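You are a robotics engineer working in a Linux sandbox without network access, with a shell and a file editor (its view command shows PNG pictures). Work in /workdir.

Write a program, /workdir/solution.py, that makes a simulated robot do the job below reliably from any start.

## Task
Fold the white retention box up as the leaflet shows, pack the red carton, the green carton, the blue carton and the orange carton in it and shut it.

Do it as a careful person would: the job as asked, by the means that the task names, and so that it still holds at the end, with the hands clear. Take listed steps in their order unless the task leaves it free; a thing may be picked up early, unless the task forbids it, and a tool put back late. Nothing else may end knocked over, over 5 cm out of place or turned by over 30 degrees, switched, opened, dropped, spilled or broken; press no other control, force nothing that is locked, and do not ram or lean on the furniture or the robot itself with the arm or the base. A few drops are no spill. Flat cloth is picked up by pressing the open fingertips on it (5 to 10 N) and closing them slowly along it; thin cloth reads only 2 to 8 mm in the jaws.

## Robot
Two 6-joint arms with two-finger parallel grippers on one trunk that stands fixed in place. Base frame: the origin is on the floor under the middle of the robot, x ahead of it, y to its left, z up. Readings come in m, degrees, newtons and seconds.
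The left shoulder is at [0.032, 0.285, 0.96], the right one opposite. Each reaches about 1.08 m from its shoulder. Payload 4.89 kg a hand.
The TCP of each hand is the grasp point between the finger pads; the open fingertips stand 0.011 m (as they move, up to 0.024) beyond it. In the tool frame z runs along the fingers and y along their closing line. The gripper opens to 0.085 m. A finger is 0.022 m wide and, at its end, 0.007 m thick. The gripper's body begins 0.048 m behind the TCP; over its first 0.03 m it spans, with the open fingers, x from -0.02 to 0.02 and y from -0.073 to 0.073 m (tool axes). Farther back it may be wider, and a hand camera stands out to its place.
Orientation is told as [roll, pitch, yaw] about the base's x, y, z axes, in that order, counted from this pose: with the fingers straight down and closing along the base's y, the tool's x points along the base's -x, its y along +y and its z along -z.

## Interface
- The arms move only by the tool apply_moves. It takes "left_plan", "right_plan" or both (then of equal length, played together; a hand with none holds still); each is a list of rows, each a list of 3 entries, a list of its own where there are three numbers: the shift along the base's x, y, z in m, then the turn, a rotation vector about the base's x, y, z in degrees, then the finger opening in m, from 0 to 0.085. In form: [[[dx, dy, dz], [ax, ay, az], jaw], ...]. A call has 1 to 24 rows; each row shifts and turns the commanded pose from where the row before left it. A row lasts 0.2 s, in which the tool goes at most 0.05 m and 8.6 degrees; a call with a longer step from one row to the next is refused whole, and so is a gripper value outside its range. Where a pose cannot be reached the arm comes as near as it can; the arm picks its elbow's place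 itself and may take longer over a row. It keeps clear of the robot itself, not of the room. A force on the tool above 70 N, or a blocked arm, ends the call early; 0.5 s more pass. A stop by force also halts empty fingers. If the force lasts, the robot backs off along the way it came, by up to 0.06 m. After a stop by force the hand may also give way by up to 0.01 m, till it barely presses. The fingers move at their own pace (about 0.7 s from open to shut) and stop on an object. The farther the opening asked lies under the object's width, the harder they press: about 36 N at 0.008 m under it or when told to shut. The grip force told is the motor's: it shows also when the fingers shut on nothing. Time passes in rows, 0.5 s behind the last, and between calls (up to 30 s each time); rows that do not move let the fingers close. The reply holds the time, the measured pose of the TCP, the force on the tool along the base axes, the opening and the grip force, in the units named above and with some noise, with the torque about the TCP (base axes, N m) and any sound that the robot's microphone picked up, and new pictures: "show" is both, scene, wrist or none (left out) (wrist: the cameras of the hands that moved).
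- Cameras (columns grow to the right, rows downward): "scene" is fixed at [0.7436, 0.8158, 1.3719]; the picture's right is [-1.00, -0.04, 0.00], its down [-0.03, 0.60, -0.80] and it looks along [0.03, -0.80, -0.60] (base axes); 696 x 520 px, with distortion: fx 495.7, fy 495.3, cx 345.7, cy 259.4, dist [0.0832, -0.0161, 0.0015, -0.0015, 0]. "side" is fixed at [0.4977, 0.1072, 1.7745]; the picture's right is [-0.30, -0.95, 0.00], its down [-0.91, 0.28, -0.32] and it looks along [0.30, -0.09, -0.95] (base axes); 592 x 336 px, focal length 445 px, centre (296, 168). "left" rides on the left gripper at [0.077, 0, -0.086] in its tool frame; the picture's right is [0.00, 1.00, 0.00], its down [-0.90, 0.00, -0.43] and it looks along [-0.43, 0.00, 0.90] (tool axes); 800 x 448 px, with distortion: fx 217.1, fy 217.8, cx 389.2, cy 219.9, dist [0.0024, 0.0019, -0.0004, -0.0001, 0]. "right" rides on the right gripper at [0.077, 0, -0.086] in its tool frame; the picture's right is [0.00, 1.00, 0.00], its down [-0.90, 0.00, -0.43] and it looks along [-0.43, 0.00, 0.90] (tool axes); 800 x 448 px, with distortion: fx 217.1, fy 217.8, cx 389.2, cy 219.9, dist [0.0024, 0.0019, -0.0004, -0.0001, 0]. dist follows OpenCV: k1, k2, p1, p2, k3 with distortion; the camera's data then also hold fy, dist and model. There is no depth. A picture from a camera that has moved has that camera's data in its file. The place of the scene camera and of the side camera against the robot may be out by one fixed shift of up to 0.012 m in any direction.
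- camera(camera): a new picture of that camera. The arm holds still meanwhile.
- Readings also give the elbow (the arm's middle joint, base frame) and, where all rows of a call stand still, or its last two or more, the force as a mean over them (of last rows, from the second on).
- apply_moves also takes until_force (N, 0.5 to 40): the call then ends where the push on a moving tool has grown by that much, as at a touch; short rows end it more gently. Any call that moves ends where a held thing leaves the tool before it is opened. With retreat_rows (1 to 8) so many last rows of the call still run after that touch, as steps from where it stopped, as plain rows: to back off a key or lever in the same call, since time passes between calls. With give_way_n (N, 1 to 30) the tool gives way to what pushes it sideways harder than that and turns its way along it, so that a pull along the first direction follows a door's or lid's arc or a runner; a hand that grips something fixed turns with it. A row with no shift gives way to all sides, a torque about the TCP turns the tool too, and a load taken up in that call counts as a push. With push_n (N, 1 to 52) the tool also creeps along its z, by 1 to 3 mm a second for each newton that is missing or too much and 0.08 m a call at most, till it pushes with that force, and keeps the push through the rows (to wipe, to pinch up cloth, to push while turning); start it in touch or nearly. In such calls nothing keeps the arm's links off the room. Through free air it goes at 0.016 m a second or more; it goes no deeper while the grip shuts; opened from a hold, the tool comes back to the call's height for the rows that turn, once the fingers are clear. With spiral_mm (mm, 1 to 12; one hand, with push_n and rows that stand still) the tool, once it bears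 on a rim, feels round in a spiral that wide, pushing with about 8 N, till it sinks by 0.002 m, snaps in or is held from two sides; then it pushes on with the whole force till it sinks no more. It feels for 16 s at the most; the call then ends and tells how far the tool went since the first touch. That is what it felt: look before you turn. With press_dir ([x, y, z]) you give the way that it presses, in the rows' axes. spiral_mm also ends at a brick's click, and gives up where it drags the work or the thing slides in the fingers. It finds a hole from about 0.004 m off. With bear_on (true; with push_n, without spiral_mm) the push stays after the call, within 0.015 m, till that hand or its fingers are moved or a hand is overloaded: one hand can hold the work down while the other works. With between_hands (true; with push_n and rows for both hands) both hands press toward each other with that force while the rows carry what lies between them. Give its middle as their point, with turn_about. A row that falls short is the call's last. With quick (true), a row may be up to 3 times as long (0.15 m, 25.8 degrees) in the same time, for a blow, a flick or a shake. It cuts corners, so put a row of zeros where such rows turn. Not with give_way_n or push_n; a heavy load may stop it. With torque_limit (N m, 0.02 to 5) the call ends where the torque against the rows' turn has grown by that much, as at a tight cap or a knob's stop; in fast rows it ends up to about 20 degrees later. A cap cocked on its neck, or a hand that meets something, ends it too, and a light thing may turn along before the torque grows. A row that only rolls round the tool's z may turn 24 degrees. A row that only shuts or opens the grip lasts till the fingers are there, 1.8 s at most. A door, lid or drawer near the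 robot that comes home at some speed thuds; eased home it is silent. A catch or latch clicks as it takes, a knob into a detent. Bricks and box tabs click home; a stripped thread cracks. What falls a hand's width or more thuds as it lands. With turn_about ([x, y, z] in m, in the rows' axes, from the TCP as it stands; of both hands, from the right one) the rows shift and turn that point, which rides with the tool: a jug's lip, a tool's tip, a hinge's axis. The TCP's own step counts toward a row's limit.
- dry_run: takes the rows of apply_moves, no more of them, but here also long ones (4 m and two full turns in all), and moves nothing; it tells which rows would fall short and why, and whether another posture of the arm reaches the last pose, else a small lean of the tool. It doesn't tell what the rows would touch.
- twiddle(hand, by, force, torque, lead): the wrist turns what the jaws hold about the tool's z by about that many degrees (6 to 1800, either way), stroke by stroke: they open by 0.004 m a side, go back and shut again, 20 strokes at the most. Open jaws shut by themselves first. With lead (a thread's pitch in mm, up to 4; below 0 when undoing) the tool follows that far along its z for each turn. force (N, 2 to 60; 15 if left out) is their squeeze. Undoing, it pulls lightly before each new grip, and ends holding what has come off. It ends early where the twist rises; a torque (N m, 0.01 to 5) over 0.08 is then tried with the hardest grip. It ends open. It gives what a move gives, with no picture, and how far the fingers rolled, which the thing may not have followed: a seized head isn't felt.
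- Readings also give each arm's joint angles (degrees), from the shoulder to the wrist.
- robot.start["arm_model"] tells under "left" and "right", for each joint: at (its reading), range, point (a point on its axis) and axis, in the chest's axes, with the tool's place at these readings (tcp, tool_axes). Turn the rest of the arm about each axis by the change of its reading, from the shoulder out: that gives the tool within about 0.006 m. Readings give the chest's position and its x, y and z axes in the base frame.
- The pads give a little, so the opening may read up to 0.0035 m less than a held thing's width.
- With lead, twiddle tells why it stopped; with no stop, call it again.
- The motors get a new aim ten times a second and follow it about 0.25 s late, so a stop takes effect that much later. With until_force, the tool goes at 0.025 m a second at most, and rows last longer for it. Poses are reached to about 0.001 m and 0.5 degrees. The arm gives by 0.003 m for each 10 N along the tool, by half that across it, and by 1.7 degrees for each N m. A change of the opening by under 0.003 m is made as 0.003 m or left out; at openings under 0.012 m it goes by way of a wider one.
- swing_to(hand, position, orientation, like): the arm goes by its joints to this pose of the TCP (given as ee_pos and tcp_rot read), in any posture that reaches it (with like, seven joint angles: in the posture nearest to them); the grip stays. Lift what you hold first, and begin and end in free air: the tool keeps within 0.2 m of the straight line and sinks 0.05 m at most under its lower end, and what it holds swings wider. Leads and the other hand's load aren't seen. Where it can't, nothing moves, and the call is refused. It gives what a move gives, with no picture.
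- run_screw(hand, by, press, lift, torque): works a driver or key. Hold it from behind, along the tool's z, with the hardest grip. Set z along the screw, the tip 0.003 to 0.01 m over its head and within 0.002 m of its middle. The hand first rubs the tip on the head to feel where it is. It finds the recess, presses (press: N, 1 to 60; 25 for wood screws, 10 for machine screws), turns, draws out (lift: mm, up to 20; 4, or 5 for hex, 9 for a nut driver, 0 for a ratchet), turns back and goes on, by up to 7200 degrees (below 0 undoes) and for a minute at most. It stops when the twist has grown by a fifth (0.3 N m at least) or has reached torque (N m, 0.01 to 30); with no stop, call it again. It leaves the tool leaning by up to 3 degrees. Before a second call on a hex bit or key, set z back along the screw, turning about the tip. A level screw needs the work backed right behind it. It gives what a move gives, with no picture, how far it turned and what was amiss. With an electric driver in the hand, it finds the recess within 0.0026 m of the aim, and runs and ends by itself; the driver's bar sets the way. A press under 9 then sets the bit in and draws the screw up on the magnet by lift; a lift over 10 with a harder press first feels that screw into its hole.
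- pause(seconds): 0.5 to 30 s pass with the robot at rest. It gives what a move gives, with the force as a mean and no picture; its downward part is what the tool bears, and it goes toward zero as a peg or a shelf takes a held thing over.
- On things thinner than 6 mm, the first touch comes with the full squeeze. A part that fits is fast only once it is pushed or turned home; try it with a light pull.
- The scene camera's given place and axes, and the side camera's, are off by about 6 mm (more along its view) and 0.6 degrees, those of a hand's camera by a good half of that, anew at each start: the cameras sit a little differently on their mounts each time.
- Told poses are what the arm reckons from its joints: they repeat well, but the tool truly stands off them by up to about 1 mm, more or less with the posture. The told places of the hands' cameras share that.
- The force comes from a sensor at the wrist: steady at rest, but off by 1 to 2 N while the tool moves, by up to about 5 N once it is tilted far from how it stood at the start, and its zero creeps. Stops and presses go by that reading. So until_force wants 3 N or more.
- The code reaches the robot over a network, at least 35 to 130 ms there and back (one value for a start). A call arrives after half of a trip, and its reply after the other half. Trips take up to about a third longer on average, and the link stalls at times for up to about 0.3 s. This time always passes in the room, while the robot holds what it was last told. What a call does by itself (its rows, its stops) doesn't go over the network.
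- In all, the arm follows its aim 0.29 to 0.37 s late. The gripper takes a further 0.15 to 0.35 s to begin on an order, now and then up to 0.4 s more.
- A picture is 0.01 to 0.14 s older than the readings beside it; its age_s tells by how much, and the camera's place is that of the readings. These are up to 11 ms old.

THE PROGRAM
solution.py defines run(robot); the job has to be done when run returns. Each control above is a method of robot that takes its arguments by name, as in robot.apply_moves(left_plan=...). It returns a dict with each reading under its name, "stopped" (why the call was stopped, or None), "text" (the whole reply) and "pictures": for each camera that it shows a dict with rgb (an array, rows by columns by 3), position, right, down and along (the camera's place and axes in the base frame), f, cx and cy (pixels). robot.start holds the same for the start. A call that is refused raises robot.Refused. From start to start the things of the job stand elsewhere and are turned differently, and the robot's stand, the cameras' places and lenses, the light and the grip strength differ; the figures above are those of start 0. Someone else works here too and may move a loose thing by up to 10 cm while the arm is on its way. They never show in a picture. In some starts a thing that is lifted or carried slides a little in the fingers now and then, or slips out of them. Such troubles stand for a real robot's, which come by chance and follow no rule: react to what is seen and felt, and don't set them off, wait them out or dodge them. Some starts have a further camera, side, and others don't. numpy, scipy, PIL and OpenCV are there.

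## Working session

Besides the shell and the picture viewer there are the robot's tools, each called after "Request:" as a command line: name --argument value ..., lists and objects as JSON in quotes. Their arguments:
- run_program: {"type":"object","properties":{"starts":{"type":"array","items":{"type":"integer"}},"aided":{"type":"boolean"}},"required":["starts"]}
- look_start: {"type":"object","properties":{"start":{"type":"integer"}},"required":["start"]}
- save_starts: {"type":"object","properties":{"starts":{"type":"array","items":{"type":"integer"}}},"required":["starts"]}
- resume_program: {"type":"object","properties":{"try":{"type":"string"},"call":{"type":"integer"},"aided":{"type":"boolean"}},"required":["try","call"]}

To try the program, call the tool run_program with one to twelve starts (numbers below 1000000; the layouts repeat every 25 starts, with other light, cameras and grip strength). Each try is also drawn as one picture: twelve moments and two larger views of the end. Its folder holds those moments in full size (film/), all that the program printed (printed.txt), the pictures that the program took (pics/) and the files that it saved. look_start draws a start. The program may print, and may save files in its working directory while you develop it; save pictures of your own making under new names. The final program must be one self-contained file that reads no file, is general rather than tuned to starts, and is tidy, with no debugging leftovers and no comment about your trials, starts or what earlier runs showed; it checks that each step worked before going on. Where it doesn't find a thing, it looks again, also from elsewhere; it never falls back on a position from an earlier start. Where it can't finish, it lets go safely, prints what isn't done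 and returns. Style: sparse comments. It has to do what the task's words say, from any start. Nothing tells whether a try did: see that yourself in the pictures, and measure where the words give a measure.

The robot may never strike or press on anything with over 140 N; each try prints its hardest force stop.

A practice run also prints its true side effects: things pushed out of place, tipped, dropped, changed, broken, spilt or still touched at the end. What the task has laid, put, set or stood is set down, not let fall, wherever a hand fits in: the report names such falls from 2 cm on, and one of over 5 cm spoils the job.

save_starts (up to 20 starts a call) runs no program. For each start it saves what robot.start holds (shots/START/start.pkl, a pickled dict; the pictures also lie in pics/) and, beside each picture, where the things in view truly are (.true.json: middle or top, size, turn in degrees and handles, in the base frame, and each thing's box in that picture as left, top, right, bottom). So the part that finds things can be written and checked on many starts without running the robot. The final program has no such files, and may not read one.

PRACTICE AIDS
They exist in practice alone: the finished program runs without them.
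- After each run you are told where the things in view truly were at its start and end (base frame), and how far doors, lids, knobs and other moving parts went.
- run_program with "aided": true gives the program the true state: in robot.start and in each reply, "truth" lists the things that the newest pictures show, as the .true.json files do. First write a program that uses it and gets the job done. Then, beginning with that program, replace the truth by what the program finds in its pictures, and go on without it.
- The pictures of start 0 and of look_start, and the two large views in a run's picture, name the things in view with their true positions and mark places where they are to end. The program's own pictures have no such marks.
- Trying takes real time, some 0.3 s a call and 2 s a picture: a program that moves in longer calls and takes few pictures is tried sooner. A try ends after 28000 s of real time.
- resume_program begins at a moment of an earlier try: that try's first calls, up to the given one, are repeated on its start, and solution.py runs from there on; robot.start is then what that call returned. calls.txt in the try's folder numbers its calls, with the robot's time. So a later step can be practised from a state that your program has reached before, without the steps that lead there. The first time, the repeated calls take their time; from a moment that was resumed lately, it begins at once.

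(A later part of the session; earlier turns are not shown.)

Request:
run_program --starts '[0,7,14,24]' --aided true

```text
start 0: the program ran to its end; ended at 640 s after 360 calls; force stops 0; side effects: none; picture: runs/041_start0/film.png
truly, at the start (base frame, m): white retention box middle [0.758, -0.028, 0.741], turned -41.0 degrees; red carton middle [0.907, 0.421, 0.75], turned 113.0 degrees; white retention box inside top [0.759, -0.027, 0.743], turned -41.0 degrees; green carton middle [0.845, 0.325, 0.75], turned -139.0 degrees; blue carton middle [0.665, -0.337, 0.75], turned 31.0 degrees; orange carton middle [0.868, -0.366, 0.75], turned 47.0 degrees; white retention box inner wall middle [0.652, -0.151, 0.741], turned to -0.0 degrees (shut 90.0, open 0.0); white retention box wall top middle [0.671, -0.129, 0.741], turned to -0.0 degrees (shut 90.0, open 0.0); white retention box left front ear middle [0.602, -0.029, 0.741], turned to -0.0 degrees (shut 90.0, open 0.0); white retention box front wall middle [0.691, -0.106, 0.741], turned to -0.0 degrees (shut 90.0, open 0.0); white retention box left side middle [0.669, 0.049, 0.741], turned to -0.0 degrees (shut 90.0, open 0.0); white retention box right front ear middle [0.78, -0.183, 0.741], turned to -0.0 degrees (shut 90.0, open 0.0); white retention box left back ear middle [0.736, 0.126, 0.741], turned to 0.0 degrees (shut 90.0, open 0.0); white retention box left lid wing middle [0.811, 0.197, 0.741], turned to 0.0 degrees (shut 90.0, open 0.0); white retention box right side middle [0.848, -0.106, 0.741], turned to -0.0 degrees (shut 90.0, open 0.0)
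truly, at the end (base frame, m): white retention box middle [0.629, -0.018, 0.741], turned -2.0 degrees; red carton middle [0.907, 0.421, 0.75], turned 113.0 degrees; white retention box inside top [0.629, -0.016, 0.743], turned -2.0 degrees; green carton middle [0.753, 0.469, 0.75], turned -139.0 degrees; blue carton middle [0.665, -0.337, 0.75], turned 31.0 degrees; orange carton middle [0.868, -0.366, 0.75], turned 47.0 degrees; white retention box lid flap middle [0.64, 0.277, 0.742], turned to 0.0 degrees (shut 90.0, open 0.0); white retention box right lid wing middle [0.744, 0.183, 0.742], turned to 1.0 degrees (shut 90.0, open 0.0); white retention box wall top middle [0.625, -0.129, 0.785], turned to 35.3 degrees (shut 90.0, open 0.0); white retention box lid middle [0.637, 0.184, 0.742], turned to -0.2 degrees (shut 90.0, open 0.0); white retention box inner wall middle [0.626, -0.105, 0.799], turned to 71.4 degrees (shut 90.0, open 0.0); white retention box right front ear middle [0.689, -0.095, 0.769], turned to 86.2 degrees (shut 90.0, open 0.0); white retention box front wall middle [0.625, -0.111, 0.762], turned to 49.5 degrees (shut 90.0, open 0.0); white retention box left lid wing middle [0.53, 0.191, 0.742], turned to -0.0 degrees (shut 90.0, open 0.0); white retention box right back ear middle [0.695, 0.055, 0.769], turned to 86.4 degrees (shut 90.0, open 0.0); white retention box back wall middle [0.633, 0.086, 0.742], turned to 0.2 degrees (shut 90.0, open 0.0)
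truly, parts that move: white retention box inner wall turns from 90 (shut) to 0 (open) degrees: -0 at the start, -0 to 120.8 on the way, 71.4 at the end; white retention box wall top turns from 90 (shut) to 0 (open) degrees: -0 at the start, -0 to 64.8 on the way, 35.3 at the end; white retention box left front ear turns from 90 (shut) to 0 (open) degrees: -0 at the start, -70.5 to 140.4 on the way, 87.6 at the end; white retention box front wall turns from 90 (shut) to 0 (open) degrees: -0 at the start, -0 to 92.1 on the way, 49.5 at the end; white retention box left side turns from 90 (shut) to 0 (open) degrees: -0 at the start, -1.5 to 158.5 on the way, 90.5 at the end; white retention box right front ear turns from 90 (shut) to 0 (open) degrees: -0 at the start, -67.1 to 138.6 on the way, 86.2 at the end; white retention box left back ear turns from 90 (shut) to 0 (open) degrees: 0 at the start, -70.5 to 151.6 on the way, 87.6 at the end; white retention box left lid wing turns from 90 (shut) to 0 (open) degrees: 0 at the start, 0 to 0 on the way, -0 at the end

start 7: the program ran to its end; ended at 597 s after 337 calls; force stops 0; side effects: none; picture: runs/041_start7/film.png
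truly, at the start (base frame, m): white retention box middle [0.802, 0.025, 0.741], turned 174.0 degrees; red carton middle [0.804, 0.282, 0.75], turned 3.0 degrees; white retention box inside top [0.801, 0.023, 0.743], turned 174.0 degrees; green carton middle [0.726, 0.403, 0.75], turned 96.0 degrees; blue carton middle [0.762, -0.427, 0.75], turned -171.0 degrees; orange carton middle [0.66, -0.356, 0.75], turned 69.0 degrees; white retention box right front ear middle [0.694, 0.139, 0.741], turned to -0.0 degrees (shut 90.0, open 0.0); white retention box right lid wing middle [0.674, -0.168, 0.741], turned to 0.0 degrees (shut 90.0, open 0.0); white retention box inner wall middle [0.818, 0.187, 0.741], turned to -0.0 degrees (shut 90.0, open 0.0); white retention box wall top middle [0.815, 0.157, 0.741], turned to -0.0 degrees (shut 90.0, open 0.0); white retention box lid flap middle [0.772, -0.268, 0.741], turned to 0.0 degrees (shut 90.0, open 0.0); white retention box front wall middle [0.812, 0.128, 0.741], turned to -0.0 degrees (shut 90.0, open 0.0); white retention box right back ear middle [0.674, -0.065, 0.741], turned to 0.0 degrees (shut 90.0, open 0.0); white retention box lid middle [0.781, -0.175, 0.741], turned to 0.0 degrees (shut 90.0, open 0.0); white retention box right side middle [0.684, 0.037, 0.741], turned to -0.0 degrees (shut 90.0, open 0.0)
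truly, at the end (base frame, m): white retention box middle [0.625, 0.021, 0.741], turned 180.0 degrees; red carton middle [0.804, 0.282, 0.75], turned 3.0 degrees; white retention box inside top [0.625, 0.019, 0.743], turned 180.0 degrees; green carton middle [0.726, 0.403, 0.75], turned 96.0 degrees; blue carton middle [0.762, -0.427, 0.75], turned -171.0 degrees; orange carton middle [0.659, -0.396, 0.75], turned 68.0 degrees; white retention box lid flap middle [0.625, -0.274, 0.742], turned to 0.0 degrees (shut 90.0, open 0.0); white retention box left lid wing middle [0.732, -0.184, 0.742], turned to 1.0 degrees (shut 90.0, open 0.0); white retention box wall top middle [0.625, 0.132, 0.785], turned to 43.5 degrees (shut 90.0, open 0.0); white retention box lid middle [0.625, -0.181, 0.742], turned to -0.2 degrees (shut 90.0, open 0.0); white retention box inner wall middle [0.625, 0.108, 0.797], turned to 66.7 degrees (shut 90.0, open 0.0); white retention box left front ear middle [0.687, 0.095, 0.768], turned to 87.5 degrees (shut 90.0, open 0.0); white retention box front wall middle [0.625, 0.115, 0.761], turned to 48.4 degrees (shut 90.0, open 0.0); white retention box right lid wing middle [0.518, -0.184, 0.742], turned to -0.0 degrees (shut 90.0, open 0.0); white retention box left back ear middle [0.687, -0.052, 0.768], turned to 90.7 degrees (shut 90.0, open 0.0); white retention box right front ear middle [0.563, 0.095, 0.768], turned to 87.5 degrees (shut 90.0, open 0.0)
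truly, parts that move: white retention box right front ear turns from 90 (shut) to 0 (open) degrees: -0 at the start, -69.4 to 140 on the way, 87.5 at the end; white retention box right lid wing turns from 90 (shut) to 0 (open) degrees: 0 at the start, 0 to 0 on the way, -0 at the end; white retention box inner wall turns from 90 (shut) to 0 (open) degrees: -0 at the start, -0 to 114.3 on the way, 66.7 at the end; white retention box wall top turns from 90 (shut) to 0 (open) degrees: -0 at the start, -0 to 98.5 on the way, 43.5 at the end; white retention box lid flap turns from 90 (shut) to 0 (open) degrees: 0 at the start, 0 to 0 on the way, 0 at the end; white retention box front wall turns from 90 (shut) to 0 (open) degrees: -0 at the start, -0 to 90.7 on the way, 48.4 at the end; white retention box right back ear turns from 90 (shut) to 0 (open) degrees: 0 at the start, -69.4 to 152.8 on the way, 87.7 at the end; white retention box lid turns from 90 (shut) to 0 (open) degrees: 0 at the start, -0.2 to 0.2 on the way, -0.2 at the end

start 14: the program ran to its end; ended at 1151 s after 603 calls; force stops 0; side effects: red carton was let fall 4 cm into its place; picture: runs/041_start14/film.png
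truly, at the start (base frame, m): white retention box middle [0.844, -0.039, 0.741], turned 176.0 degrees; red carton middle [0.931, 0.404, 0.75], turned 92.0 degrees; white retention box inside top [0.844, -0.04, 0.743], turned 176.0 degrees; green carton middle [0.866, 0.337, 0.75], turned 72.0 degrees; blue carton middle [0.675, -0.151, 0.75], turned -73.0 degrees; orange carton middle [0.938, -0.42, 0.75], turned -122.0 degrees; white retention box right lid wing middle [0.722, -0.235, 0.741], turned to 0.0 degrees (shut 90.0, open 0.0); white retention box right back ear middle [0.719, -0.132, 0.741], turned to 0.0 degrees (shut 90.0, open 0.0); white retention box lid flap middle [0.822, -0.333, 0.741], turned to 0.0 degrees (shut 90.0, open 0.0); white retention box lid middle [0.829, -0.239, 0.741], turned to 0.0 degrees (shut 90.0, open 0.0); white retention box right front ear middle [0.734, 0.072, 0.741], turned to -0.0 degrees (shut 90.0, open 0.0); white retention box back wall middle [0.836, -0.142, 0.741], turned to -0.0 degrees (shut 90.0, open 0.0); white retention box right side middle [0.726, -0.03, 0.741], turned to -0.0 degrees (shut 90.0, open 0.0); white retention box inner wall middle [0.856, 0.123, 0.741], turned to -0.0 degrees (shut 90.0, open 0.0); white retention box left lid wing middle [0.936, -0.251, 0.741], turned to 0.0 degrees (shut 90.0, open 0.0); white retention box wall top middle [0.854, 0.094, 0.741], turned to -0.0 degrees (shut 90.0, open 0.0)
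truly, at the end (base frame, m): white retention box middle [0.673, -0.003, 0.741], turned -180.0 degrees; red carton middle [0.701, 0.046, 0.761], turned 1.0 degrees; white retention box inside top [0.673, -0.004, 0.743], turned -180.0 degrees; green carton middle [0.631, 0.043, 0.753], turned 3.0 degrees; blue carton middle [0.714, -0.008, 0.753], turned 0.0 degrees; orange carton middle [0.632, 0.002, 0.753], turned -175.0 degrees; white retention box lid flap middle [0.673, -0.093, 0.934], turned to 52.6 degrees (shut 90.0, open 0.0); white retention box lid middle [0.673, -0.115, 0.85], turned to 48.6 degrees (shut 90.0, open 0.0); white retention box left lid wing middle [0.759, -0.094, 0.852], turned to 92.3 degrees (shut 90.0, open 0.0); white retention box right lid wing middle [0.587, -0.095, 0.852], turned to 91.3 degrees (shut 90.0, open 0.0); white retention box inner wall middle [0.672, 0.109, 0.788], turned to 69.9 degrees (shut 90.0, open 0.0); white retention box wall top middle [0.672, 0.125, 0.765], turned to 37.2 degrees (shut 90.0, open 0.0); white retention box back wall middle [0.673, -0.099, 0.76], turned to 43.8 degrees (shut 90.0, open 0.0); white retention box front wall middle [0.672, 0.099, 0.752], turned to 22.7 degrees (shut 90.0, open 0.0); white retention box left back ear middle [0.736, -0.077, 0.769], turned to 87.0 degrees (shut 90.0, open 0.0); white retention box left front ear middle [0.735, 0.075, 0.769], turned to 81.3 degrees (shut 90.0, open 0.0)
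truly, parts that move: white retention box right lid wing turns from 90 (shut) to 0 (open) degrees: 0 at the start, 0 to 155.7 on the way, 91.3 at the end; white retention box right back ear turns from 90 (shut) to 0 (open) degrees: 0 at the start, -68.9 to 151.5 on the way, 87.3 at the end; white retention box lid flap turns from 90 (shut) to 0 (open) degrees: 0 at the start, 0 to 111 on the way, 52.6 at the end; white retention box lid turns from 90 (shut) to 0 (open) degrees: 0 at the start, -1.9 to 89.9 on the way, 48.6 at the end; white retention box right front ear turns from 90 (shut) to 0 (open) degrees: -0 at the start, -68.9 to 139.5 on the way, 81.5 at the end; white retention box back wall turns from 90 (shut) to 0 (open) degrees: -0 at the start, -0 to 90.5 on the way, 43.8 at the end; white retention box right side turns from 90 (shut) to 0 (open) degrees: -0 at the start, -1.2 to 158 on the way, 89 at the end; white retention box inner wall turns from 90 (shut) to 0 (open) degrees: -0 at the start, -0 to 120 on the way, 69.9 at the end

start 24: the program ran to its end; ended at 150 s after 90 calls; force stops 0; side effects: none; picture: runs/041_start24/film.png
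truly, at the start (base frame, m): white retention box middle [0.756, -0.029, 0.741], turned 154.0 degrees; red carton middle [1.026, 0.198, 0.75], turned 9.0 degrees; white retention box inside top [0.755, -0.031, 0.743], turned 154.0 degrees; green carton middle [0.883, 0.258, 0.75], turned 79.0 degrees; blue carton middle [0.702, -0.39, 0.75], turned -117.0 degrees; orange carton middle [1.102, -0.3, 0.75], turned 147.0 degrees; white retention box right front ear middle [0.694, 0.114, 0.741], turned to -0.0 degrees (shut 90.0, open 0.0); white retention box right side middle [0.65, 0.022, 0.741], turned to -0.0 degrees (shut 90.0, open 0.0); white retention box right lid wing middle [0.571, -0.167, 0.741], turned to 0.0 degrees (shut 90.0, open 0.0); white retention box lid flap middle [0.628, -0.295, 0.741], turned to 0.0 degrees (shut 90.0, open 0.0); white retention box lid middle [0.669, -0.211, 0.741], turned to -0.0 degrees (shut 90.0, open 0.0); white retention box right back ear middle [0.605, -0.071, 0.741], turned to 0.0 degrees (shut 90.0, open 0.0); white retention box back wall middle [0.711, -0.123, 0.741], turned to -0.0 degrees (shut 90.0, open 0.0); white retention box front wall middle [0.801, 0.064, 0.741], turned to -0.0 degrees (shut 90.0, open 0.0); white retention box wall top middle [0.814, 0.091, 0.741], turned to -0.0 degrees (shut 90.0, open 0.0); white retention box inner wall middle [0.827, 0.117, 0.741], turned to -0.0 degrees (shut 90.0, open 0.0)
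truly, at the end (base frame, m): white retention box middle [0.692, 0.014, 0.741], turned 177.0 degrees; red carton middle [1.026, 0.198, 0.75], turned 9.0 degrees; white retention box inside top [0.692, 0.012, 0.743], turned 177.0 degrees; green carton middle [0.883, 0.258, 0.75], turned 79.0 degrees; blue carton middle [0.708, -0.47, 0.75], turned -117.0 degrees; orange carton middle [1.102, -0.3, 0.75], turned 147.0 degrees; white retention box back wall middle [0.687, -0.09, 0.742], turned to 0.0 degrees (shut 90.0, open 0.0); white retention box right side middle [0.6, 0.019, 0.768], turned to 88.4 degrees (shut 90.0, open 0.0); white retention box right back ear middle [0.579, -0.078, 0.768], turned to -32.2 degrees (shut 90.0, open 0.0); white retention box left back ear middle [0.803, -0.095, 0.749], turned to 0.9 degrees (shut 90.0, open 0.0); white retention box left side middle [0.809, 0.007, 0.749], turned to 15.5 degrees (shut 90.0, open 0.0); white retention box lid middle [0.681, -0.187, 0.742], turned to -0.0 degrees (shut 90.0, open 0.0); white retention box left front ear middle [0.815, 0.109, 0.749], turned to 0.4 degrees (shut 90.0, open 0.0); white retention box front wall middle [0.698, 0.117, 0.742], turned to 0.2 degrees (shut 90.0, open 0.0); white retention box right lid wing middle [0.574, -0.185, 0.742], turned to -0.0 degrees (shut 90.0, open 0.0); white retention box left lid wing middle [0.788, -0.197, 0.742], turned to 1.3 degrees (shut 90.0, open 0.0)
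truly, parts that move: white retention box right front ear turns from 90 (shut) to 0 (open) degrees: -0 at the start, -64 to 0.2 on the way, -32.2 at the end; white retention box right side turns from 90 (shut) to 0 (open) degrees: -0 at the start, -0 to 156.6 on the way, 88.4 at the end; white retention box right lid wing turns from 90 (shut) to 0 (open) degrees: 0 at the start, 0 to 0 on the way, -0 at the end; white retention box lid flap turns from 90 (shut) to 0 (open) degrees: 0 at the start, 0 to 0 on the way, 0 at the end; white retention box lid turns from 90 (shut) to 0 (open) degrees: -0 at the start, -0.2 to 0.1 on the way, -0 at the end; white retention box right back ear turns from 90 (shut) to 0 (open) degrees: 0 at the start, -64 to 0 on the way, -32.2 at the end; white retention box back wall turns from 90 (shut) to 0 (open) degrees: -0 at the start, -0.2 to 12.7 on the way, 0 at the end; white retention box front wall turns from 90 (shut) to 0 (open) degrees: -0 at the start, -0 to 1.7 on the way, 0.2 at the end
```

```bash
cd /workdir; ./show 041_start0 2 | grep -v '\. tuck' | head -32;  grep '\. tuck' runs/041_start0/log.txt | head -14 | cut -c1-80; ./show 041_start24 2 | cut -c1-150
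```

```text
== step 2 fold the sides up call 115
L20 hold t=184 [629.8 -20.6 -0.3] sup 0.91 err [-0.2 0.4 -0.3] near=-2(1)
L21 attempt t=222 [631.6 -20.5 -0.2] sup 0.89 err [-0.4 0.5 -0.2] near=88 NFE=-29(-29) NBE=-29 far=89(89) FFE=-33(-33) FBE=-33(-33)
L22 hold t=232 [632.2 -20.7 -0.2] sup 0.84 err [0.2 0.3 -0.2]
L23 attempt t=252 [633.2 -20.6 -0.3] sup 0.87 err [-0.8 0.4 0.7] near=94 NFE=-39(-38) NBE=-37
== step 3 fold the front ears in call 149
L24 hold t=261 [633.7 -20.8 -0.4] sup 0.85 err [-0.3 0.2 0.6]
L25 attempt t=326 [635. -20.8 -0.5] sup 0.89 err [-0. 0.2 0.5] near=87 NFE=82(81) far=86(85) FFE=81(80)
== step 4 fold the back ears in call 178
L26 hold t=335 [635. -20.6 -0.5] sup 0.83 err [-1. 0.4 0.5]
L27 attempt t=402 [636.6 -20.5 -0.1] sup 0.88 err [-0.4 0.5 -0.1] near=84 NBE=89(88) far=86 FBE=87(87)
== step 5 fold and lock the front wall call 207
L28 attempt t=421 [622.9 -20.5 0.1] sup 0.90 err [-0.1 0.5 0.1] far=90
L29 hold t=429 [623.3 -20.4 -0.] sup 0.91 err [-0.7 0.6 -0.]
 . lift 225 r tip [-77.8 -88.6 70.3] F [1.4 -1.3 -0.7] w 0.0
L30 fold_front t=448 [624. -20.1 -0.] sup 0.87 err [-0. 0.9 -0.] front=49(47)
 . sweep 233 r tip [-30.4 -83. 92.6] F [1.2 -1.3 0.9] w 0.0
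 . sweep 234 r tip [-28.8 -63.2 71.1] F [1.6 -3.1 8.2] w 0.0
 . sweep 235 r tip [-29. -58.9 59.9] F [-0.8 -12.4 22.9] w 0.0
 . sweep 237 r tip [-32. -35.6 21.5] F [-0. 1.3 3.9] w 0.0
L31 tuck t=469 [624.4 -18.4 -0.3] sup 0.75 err [-0.6 2.6 -0.3] front=52(52) top=52(35) inner=22(43) near=87(87) NFE=82(85) far=89(87) FFE=81(85)
 . seat 259 r tip [-10.2 -72.2 84.5] F [0.1 0.1 0.] w 0.0
 . seat 261 r tip [-9.9 -71.6 54.5] F [-7.6 0.2 35.6] w 0.0
 . seat 263 r tip [20.1 -73.2 85.3] F [0. -0.1 0.6] w 0.0
 . seat 265 r tip [19.9 -72.3 54.5] F [-10.4 -1.8 37.9] w 0.0
 . seat 267 r tip [-29.3 -73.6 85.5] F [0.5 0. 0.1] w 0.0
 . seat 269 r tip [-30. -71.5 54.5] F [-8.2 -1.9 38.1] w 0.0
L32 attempt t=517 [625.1 -18.9 -0.7] sup 0.80 err [0.1 0.1 0.3] front=50(50) top=95(35) inner=2(66) FFE=90(86)
L33 hold t=526 [625. -19.1 -0.8] sup 0.82 err [0. -0.1 0.2] top=94(35) inner=2(66) FFE=90(86)
L34 tuck t=529 [624.9 -16.3 -0.8] sup 0.62 err [-1.1 2.7 0.2] top=94(35) inner=2(66) FFE=90(86)
 . seat 299 r tip [-10.5 -73.7 84.8] F [0. -0.3 -0.2] w 0.0
 . seat 301 r tip [-9.5 -71.6 54.7] F [-7.7 -2.1 37.3] w 0.0
  . tuck 240 r tip [ -29.6 -115.4  125.6] F [ 0.5  0.3 -0.1] w 85.3
  . tuck 244 r tip [-29.4 -44.1  64.1] F [-0.3 -3.5 -0.6] w 85.3
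  . tuck 245 r tip [-30.2 -53.   55.4] F [ 1.5 -3.4  3.6] w 62.8
  . tuck 246 r tip [-29.2 -52.3  47.2] F [ 1.5 -5.8  5.7] w 61.1
  . tuck 247 r tip [-30.  -52.8  40.1] F [ 0.8 -7.9  7.2] w 57.1
  . tuck 249 r tip [-29.9 -54.9  32.8] F [-0.1 -3.2 -1.1] w 51.7
  . tuck 250 r tip [-29.9 -58.3  29.4] F [ 1.1 -8.2  4. ] w 43.3
  . tuck 252 r tip [-29.9 -61.7  26.1] F [-1.8 -5.2  6.6] w 35.9
  . tuck 253 r tip [-29.6 -64.2  22. ] F [ 0.1 -7.8  8.4] w 29.6
  . tuck 254 r tip [-29.4 -67.7  18.5] F [-0.8 -8.6 10.2] w 22.9
  . tuck 255 r tip [-29.7 -73.6  17. ] F [ 2.6 -7.3 -2.7] w 9.7
  . tuck 256 r tip [-29.7 -73.6  17. ] F [ 1.1 -7.7 -2.2] w 9.7
  . tuck 257 r tip [-30.5 -73.2  18.8] F [0.3 2.2 1.2] w 30.4
  . tuck 282 r tip [ -29.7 -115.7  125.3] F [1.1 0.6 0. ] w 85.3
== step 2 fold the sides up call 76
L14 hold t=125 [692.8 -22. 3.2] sup 0.77 err [0.8 -1. 0.2] top=4(0) near=7(1) FFE=8(0) FBE=8(1)
 !! Blocked a pose is out of reach in raise_side
 !! Blocked a pose is out of reach in withdraw
Stopped: a pose is out of reach. Not done: fold the sides up; fold the front ears in; fold the back ears in; fold and lock the front wall; fold the ba
 !! Blocked a pose is out of reach in withdraw
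The hands could not be moved clear.
```

```bash
cd /workdir; ./show 041_start7 4 | head -32 | cut -c1-150; echo; ./show 041_start14 5 8 | grep -v '\. tuck\|\. sweep'| cut -c1-150
```

```text
== step 4 fold the back ears in call 143
L20 hold t=277 [646.3 -29.4 3.7] sup 0.87 err [0.3 -0.4 -0.3]
L21 attempt t=344 [646.7 -27.7 5.5] sup 0.88 err [-0.3 -0.7 -0.5] near=88 NBE=89(88) far=87 FBE=91(91)
== step 5 fold and lock the front wall call 173
L22 attempt t=362 [623.1 -19.5 -0.] sup 0.86 err [0.1 -0.5 -0.] far=90
L23 hold t=370 [622.8 -19.5 -0.1] sup 0.87 err [-0.2 -0.5 -0.1]
 . lift 191 r tip [-77.7 -88.8 70.2] F [-0.6 -0. 1.3] w 0.0
L24 fold_front t=387 [621.9 -18.4 -0.5] sup 0.80 err [-2.1 0.6 -0.5] front=48(47)
 . sweep 199 r tip [-29.6 -82.9 93.4] F [0.1 -2.2 -0.3] w 0.0
 . sweep 200 r tip [-29.5 -63.6 70.1] F [0.5 -2.9 8.1] w 0.0
 . sweep 201 r tip [-29.4 -56.6 55.1] F [0.6 -5.5 10.1] w 0.0
 . sweep 203 r tip [-31. -37.6 27.4] F [0.4 1.1 6.8] w 0.0
 . tuck 206 r tip [-30.5 -115.6 125.3] F [0.5 -1.1 0.2] w 85.1
L25 tuck t=408 [624. -20.7 -0.1] sup 0.78 err [-1. -1.7 -0.1] front=51(52) top=62(55) inner=22(17) near=90(90) NFE=81(88) far=91(90) FFE=84(88)
 . tuck 210 r tip [-29.7 -44.2 64.6] F [-1.3 -3.4 0.6] w 85.1
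 . tuck 211 r tip [-28.9 -54.9 56.3] F [1.6 -7.3 2.5] w 67.0
 . tuck 212 r tip [-29.1 -53.8 50.9] F [0.6 -9.6 12.2] w 65.1
 . tuck 213 r tip [-29.3 -54.1 39.] F [3.5 -13.4 7.9] w 61.4
 . tuck 214 r tip [-29.4 -54.3 34.6] F [5.6 -11.8 9.4] w 58.5
 . tuck 215 r tip [-29.6 -54.3 30.8] F [5.7 -5.7 10.7] w 54.4
 . tuck 216 r tip [-31.1 -55.3 22.8] F [6.9 9.5 4.9] w 46.6
 . tuck 217 r tip [-30.5 -61.6 20.9] F [7.9 19.3 0.1] w 44.0
 . tuck 220 r tip [-31.1 -68. 16.6] F [-3.6 -10.9 0.4] w 22.6
 . tuck 221 r tip [-31.3 -71.1 17.2] F [-2. -4.7 -8.5] w 9.6
 . tuck 222 r tip [-30.4 -71.8 17.] F [-3.3 -1.1 -8.6] w 9.6
 . tuck 223 r tip [-30.9 -71.7 18.4] F [0.1 1.1 1.5] w 30.7
 . seat 225 r tip [-10.2 -72.7 84.8] F [-0.2 -0.2 0.2] w 0.0
 . seat 227 r tip [-9.7 -72.8 53.7] F [-9. -5.1 36.9] w 0.0
 . seat 229 r tip [19.8 -74. 85.6] F [-0.2 -0.5 -0.1] w 0.0
 . seat 231 r tip [20.2 -72.1 53.6] F [-8.7 -2.1 36.7] w 0.0
 . seat 233 r tip [-30.4 -73.5 85.9] F [0.3 -0.7 0.] w 0.0
 . seat 235 r tip [-29.7 -72.3 53.6] F [-9.2 -2.5 37.6] w 0.0

== step 5 fold and lock the front wall call 191
L24 attempt t=416 [673.6 -21.4 0.6] sup 0.78 err [0.6 0.6 0.6] far=89
L25 hold t=424 [673.6 -24.2 0.5] sup 0.88 err [0.6 -2.2 0.5]
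 . lift 209 r tip [-77.8 -88.6 70.1] F [-3.2 -0.6 5.6] w 0.0
L26 fold_front t=441 [673.6 -24.2 0.] sup 0.83 err [-0.4 -2.2 0.] front=47(46) near=86(83)
L27 tuck t=461 [676. -23.1 0.4] sup 0.82 err [1. -2.1 0.4] front=50(52) top=55(37) inner=22(42) near=88(87) NFE=79(85) far=90(87) FFE=81(85)
 . seat 242 r tip [-9.7 -73. 84.2] F [-0.7 -0.1 0.] w 0.0
 . seat 244 r tip [-10. -71.8 53.8] F [-9.9 -2.1 37.9] w 0.0
 . seat 246 r tip [20. -73.5 85.5] F [-0.8 -0.6 -0.6] w 0.0
 . seat 248 r tip [20.2 -72.5 53.9] F [-10.4 -2.5 39.1] w 0.0
 . seat 250 r tip [-30.4 -72.7 85.6] F [0.5 -0.4 -0.2] w 0.0
 . seat 252 r tip [-29.8 -72.9 53.7] F [-8.1 -4.8 39.] w 0.0
L28 attempt t=508 [676.1 -21.6 0.5] sup 0.85 err [1.1 -0.6 0.5] front=42(48) top=95(37) inner=8(66)
L29 hold t=516 [676.1 -22.5 0.4] sup 0.86 err [1.1 -0.5 0.4] front=42(48) top=95(37) inner=9(66)
L30 tuck t=520 [676.8 -21.7 0.6] sup 0.77 err [0.8 0.3 0.6] front=42(48) top=95(37) inner=8(66)
 . seat 282 r tip [-10.1 -73.1 84.6] F [-0.7 0.2 -0.4] w 0.0
 . seat 284 r tip [-10. -72.8 53.6] F [-8.8 -3.9 37.] w 0.0
 . seat 286 r tip [19.7 -72.9 85.8] F [-0.5 -0.4 -0.5] w 0.0
 . seat 288 r tip [20.7 -72.4 54.] F [-10.3 -2.3 38.9] w 0.0
 . seat 290 r tip [-29.9 -73.3 85.7] F [-0.1 -0.9 -0.2] w 0.0
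 . seat 292 r tip [-29.9 -72.5 54.] F [-10.1 -2.6 38.3] w 0.0
L31 attempt t=565 [677.5 -21.2 0.3] sup 0.67 err [0.5 -0.2 0.3] front=99(49) top=94(38) inner=86(70)
== step 6 fold the back wall up call 299
L32 hold t=577 [677.5 -20.8 0.3] sup 0.87 err [0.5 0.2 0.3] front=99(49) top=94(38) inner=86(70)
 . lift 306 l tip [-70.2 77.8 197.5] F [-0.7 0.4 -0.4] w 0.0
L33 attempt t=598 [678.9 -21.4 -0.2] sup 0.78 err [-0.1 -0.4 -0.2] front=44(49) top=32(37) inner=86(70) back=35 lid=1(0)
== step 7 fold the wings and the flap call 315
L34 hold t=608 [679. -21.2 -0.2] sup 0.83 err [-0. -0.2 -0.2] front=44(49) top=32(37) inner=86(70)
L35 attempt t=680 [681.6 -21.4 0.5] sup 0.79 err [0.6 -0.4 0.5] front=45(49) top=32(37) inner=86(70) back=36 lid=0(0) flap=58(58) NW=60 FW=52(57)
== step 8 set the wings upright call 351
```

```bash
cd /workdir; ls; wc -l src/*; cat src/1_base.py src/3_bot.py
```

```text
dev
last
mont
pics
runs
shots
show
solution.py
src
start0
tmp
  110 src/1_base.py
  359 src/2_see.py
  162 src/3_bot.py
  449 src/4_fold.py
  276 src/5_pack.py
   12 src/build
   88 src/dev.py
   17 src/x1.py
   13 src/x2.py
 1486 total
"""Folds a retention box from its flat blank, packs four cartons in it and shuts it.

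Lengths are in mm and angles in degrees. The scene is mirrored, if need be, so that the lid lies to the left: L is
the hand on the lid's side, F the hand on the front wall's side. In the box's frame x runs from the near side wall to
the far one and y from the front wall to the lid. Card springs back, so each crease is bent well past its angle.
"""
from collections import namedtuple
from functools import partial
from itertools import product

import cv2
import numpy as np
from scipy.optimize import least_squares
from scipy.spatial.transform import Rotation

TABLE = 740.0
L, F = 'left', 'right'
OUT = {L: 1, F: -1}
SIDE = {-1: 'near', 1: 'far'}
END = {-1: 'front', 1: 'back'}
UP = np.array([0.0, 0.0, 1.0])
FINGERS_DOWN = np.diag([-1.0, 1.0, -1.0])

Pose = namedtuple('Pose', 'p R jaw')


class Halt(Exception):
    """The job cannot go on."""


class Blocked(Halt):
    """A move fell short."""


class Slipped(Halt):
    """A carton left the fingers."""


# Geometry

def sin(a):
    return np.sin(np.radians(a))


def cos(a):
    return np.cos(np.radians(a))


def vec(*v):
    return np.array(v, float)


def norm(v):
    return np.linalg.norm(v, axis=-1)


def heading(v):
    return np.degrees(np.arctan2(v[1], v[0]))


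def turn(*v):
    return Rotation.from_rotvec(np.radians(v)).as_matrix()


def between(a, b):
    """The shift and the rotation vector that lead from one pose to another."""
    return b.p - a.p, np.degrees(Rotation.from_matrix(b.R @ a.R.T).as_rotvec())


def graded(n, *keys):
    """n rows of figures that pass through the keys, evenly spaced in the first figure."""
    keys = np.array(keys, float)
    first = np.linspace(keys[0, 0], keys[-1, 0], n)
    return np.stack([np.interp(first, keys[:, 0], column) for column in keys.T], 1)


def chain(pose, n, *keys):
    """n poses from each key to the next."""
    return [pose(*k) for a, b in zip(keys, keys[1:]) for k in np.linspace(a, b, n + 1)[1:]]


def tool(camera=180, lean_x=0, lean_y=0):
    """Fingers down, the camera on the side of that heading, the wrist leaning toward x and y."""
    return turn(-lean_y, lean_x, 0) @ turn(0, 0, camera - 180) @ FINGERS_DOWN


def finger_length(jaw):
    """How far the fingertips stand beyond the TCP."""
    return 11 + 57.2 * (np.sqrt(1 - ((jaw / 2 - 5) / 57.2) ** 2) - 0.755)


def tip_at(p, R, jaw=0, corner=(0, 0)):
    return Pose(p - R @ [*corner, finger_length(jaw)], R, jaw)


def posture(hand, pose):
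    """How far the arm stretches for a pose, and the roll of its last joint."""
    flip = np.diag([1.0, OUT[hand], 1.0])
    R = flip @ pose.R @ flip
    wrist = flip @ pose.p - 242 * R[:, 2] - [60, 420, 960]
    plane = turn(0, 0, -heading(wrist) - np.degrees(np.arcsin(min(1, 134 / norm(wrist[:2])))))
    wrist, R = plane @ wrist, plane @ R @ FINGERS_DOWN
    pitch = heading(R[[2, 0], 2])
    return np.hypot(wrist[0] - 100 * cos(pitch), wrist[2] + 100 * sin(pitch)), heading(R[1, [1, 0]])


def reachable(hand, *poses):
    return all(stretch < 800 and abs(roll) < 160 for stretch, roll in (posture(hand, p) for p in poses))


# The robot

class Bot:
    """Both arms and what is known of the scene, in the working frame."""

    def __init__(self, robot):
        self.robot, self.reading, self.heard = robot, robot.start, ''
        self.mounts = {name: np.zeros(6) for name in (L, F)}
        self.state, self.bent, self.cartons, self.edge = np.zeros(3 + len(BLANK.slot)), set(), {}, None
        self.face(1)

    def face(self, side):
        self.side, self.mirror = side, np.diag([1.0, side, 1.0])
        self.real = {L: L, F: F} if side > 0 else {L: F, F: L}
        self.jaw = {h: min(85, self.width(h)) for h in (L, F)}

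    def note(self, reply):
        self.reading = {**self.reading, **reply}
        self.heard += str(reply.get('heard', ''))
        return reply

    def width(self, hand):
        return self.reading[self.real[hand] + '_width'] * 1000

    def pose(self, hand):
        name = self.real[hand]
        R = Rotation.from_euler('xyz', self.reading[name + '_tcp_rot'], degrees=True).as_matrix() @ FINGERS_DOWN
        return Pose(self.mirror @ self.reading[name + '_ee_pos'] * 1000, self.mirror @ R @ self.mirror, self.jaw[hand])

    @property
    def origin(self):
        return vec(*self.state[:2], TABLE)

    @property
    def axes(self):
        return turn(0, 0, self.state[2])

    def angle(self, name):
        return self.state[BLANK.slot[name]]

    def local(self, p):
        return (p - self.origin) @ self.axes

    def tip(self, hand):
        p, R, _ = self.pose(hand)
        return self.local(p + R[:, 2] * finger_length(self.width(hand)))

    def at(self, p, R, jaw=0, corner=(0, 0)):
        """The pose that puts the fingertips, or a corner of them, at a point of the box's frame."""
        return tip_at(self.origin + self.axes @ p, self.axes @ R, jaw, corner)

    def touching(self, p, normal, R):
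        return self.at(p + normal * (abs(normal @ R[:, :2]) @ [11, 7]), R)

    def shifted(self, pose, shift):
        return pose._replace(p=pose.p + self.axes @ shift)

    def by(self, hand, shift=(0, 0, 0), jaw=None):
        pose = self.shifted(self.pose(hand), shift)
        return pose if jaw is None else pose._replace(jaw=jaw)

    def risen(self, hand, height):
        return self.by(hand, UP * max(0, height - self.tip(hand)[2]))

    def via(self, hand, goal):
        """The way to a pose, with a pose between where the last joint has to go the long way round."""
        here = self.pose(hand)
        roll = posture(hand, goal)[1] - posture(hand, here)[1]
        halfway = Pose((here.p + goal.p) / 2, here.R @ turn(0, 0, -OUT[hand] * roll / 2), goal.jaw)
        return [halfway, goal] if abs(roll) > 130 else [goal]

    def stages(self, paths, step, twist):
        """The paths in short, simultaneous stages."""
        here, stages = {h: self.pose(h) for h in paths}, []
        for i in range(max(map(len, paths.values()))):
            goal = {h: path[min(i, len(path) - 1)] for h, path in paths.items()}
            moves = {h: between(here[h], goal[h]) for h in paths}
            n = max(1, *(np.ceil(max(norm(d) / step, norm(w) / twist) - 1e-6) for d, w in moves.values()))
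            stages += [{h: Pose(here[h].p + d * t, turn(*w * t) @ here[h].R, goal[h].jaw) for h, (d, w) in moves.items()}
                       for t in np.arange(1, n + 1) / n]
            here = goal
        return stages

    def plans(self, stages):
        """The rows of one call, and how many of the stages they cover."""
        here, rows, done = {h: self.pose(h) for h in stages[0]}, [], 0
        while done < len(stages) and len(rows) < 24:
            moves = {h: between(here[h], goal) for h, goal in stages[done].items()}
            n = max(1, *(max(norm(d) / 49, norm(w) / 8.55) for d, w in moves.values()))
            rows.append({})
            for h, (d, w) in moves.items():
                self.jaw[h] = stages[done][h].jaw
                here[h] = Pose(here[h].p + d / n, turn(*w / n) @ here[h].R, self.jaw[h])
                rows[-1][h] = [(self.mirror @ d / n / 1000).round(7).tolist(),
                               (self.side * self.mirror @ w / n).round(4).tolist(), float(self.jaw[h]) / 1000]
            done += n == 1
        return {self.real[h] + '_plan': [row[h] for row in rows] for h in here}, done

    def go(self, paths, step=45, twist=8.4, still=0, holding=False, **options):
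        """Moves each hand through its poses; False if a touch that was asked for ends the move."""
        stages = self.stages(paths, step, twist)
        stages += stages[-1:] * still
        while stages:
            plans, done = self.plans(stages)
            reply = self.note(self.robot.apply_moves(**plans, **options))
            stopped = reply['stopped'] or ''
            if holding and any(self.width(h) < self.jaw[h] + 4 for h in paths):
                raise Slipped('a carton slipped out of the fingers')
            if 'left the tool' in stopped:
                done = int(stopped.split('row')[1].split()[0]) - 1
            elif 'as much' in stopped:
                return False
            elif stopped or any('reach' in key for key in reply):
                raise Blocked(stopped or 'a pose is out of reach')
            stages = stages[done:]
        return True

    def move(self, hand, *poses, **options):
        return self.go({hand: poses}, **options)

    def feel(self, hand, *poses, force=10, step=5):
        """Goes slowly where nothing should be in the way."""
        if not self.move(hand, *poses, step=step, until_force=force):
            raise Blocked('something is in the way of the fingers')

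    def press(self, hand, force, still=3, **options):
        self.move(hand, self.by(hand), still=still, push_n=force, press_dir=[0, 0, -1], **options)

    def dwell(self, seconds):
        self.note(self.robot.pause(seconds=seconds))

    def rest(self, *hands, lean=0, y=330):
        self.go({h: [self.risen(h, 130)] for h in hands})
        self.go({h: self.via(h, Pose(vec(720, OUT[h] * y, TABLE + 270), tool(180, -lean), 0)) for h in hands}, still=2)

    def shoot(self, *cameras):
        names = [self.real.get(camera, camera) for camera in cameras]
        return {name: self.note(self.robot.camera(camera=name))['pictures'][name] for name in names}

    def views(self, pictures):
        return [View(name, picture, self.mirror, self.mounts.get(name, np.zeros(6))) for name, picture in pictures.items()]

    def assume(self, angles):
        for name, angle in angles.items():
            self.state[BLANK.slot[name]] = angle
        self.bent -= set(angles)

    def expect(self, angles):
        """Notes where creases should now rest; the next look measures them."""
        self.assume(angles)
        self.bent |= set(angles)

    def look(self, *hands):
        """Finds the box again in the pictures of these hands."""
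        views = self.views(self.shoot(*hands))
        state = track(self.state, views, self.bent)
        if state is None:
            raise Blocked('the box is not in sight')
        self.state, self.bent = state, set()
        return views
```

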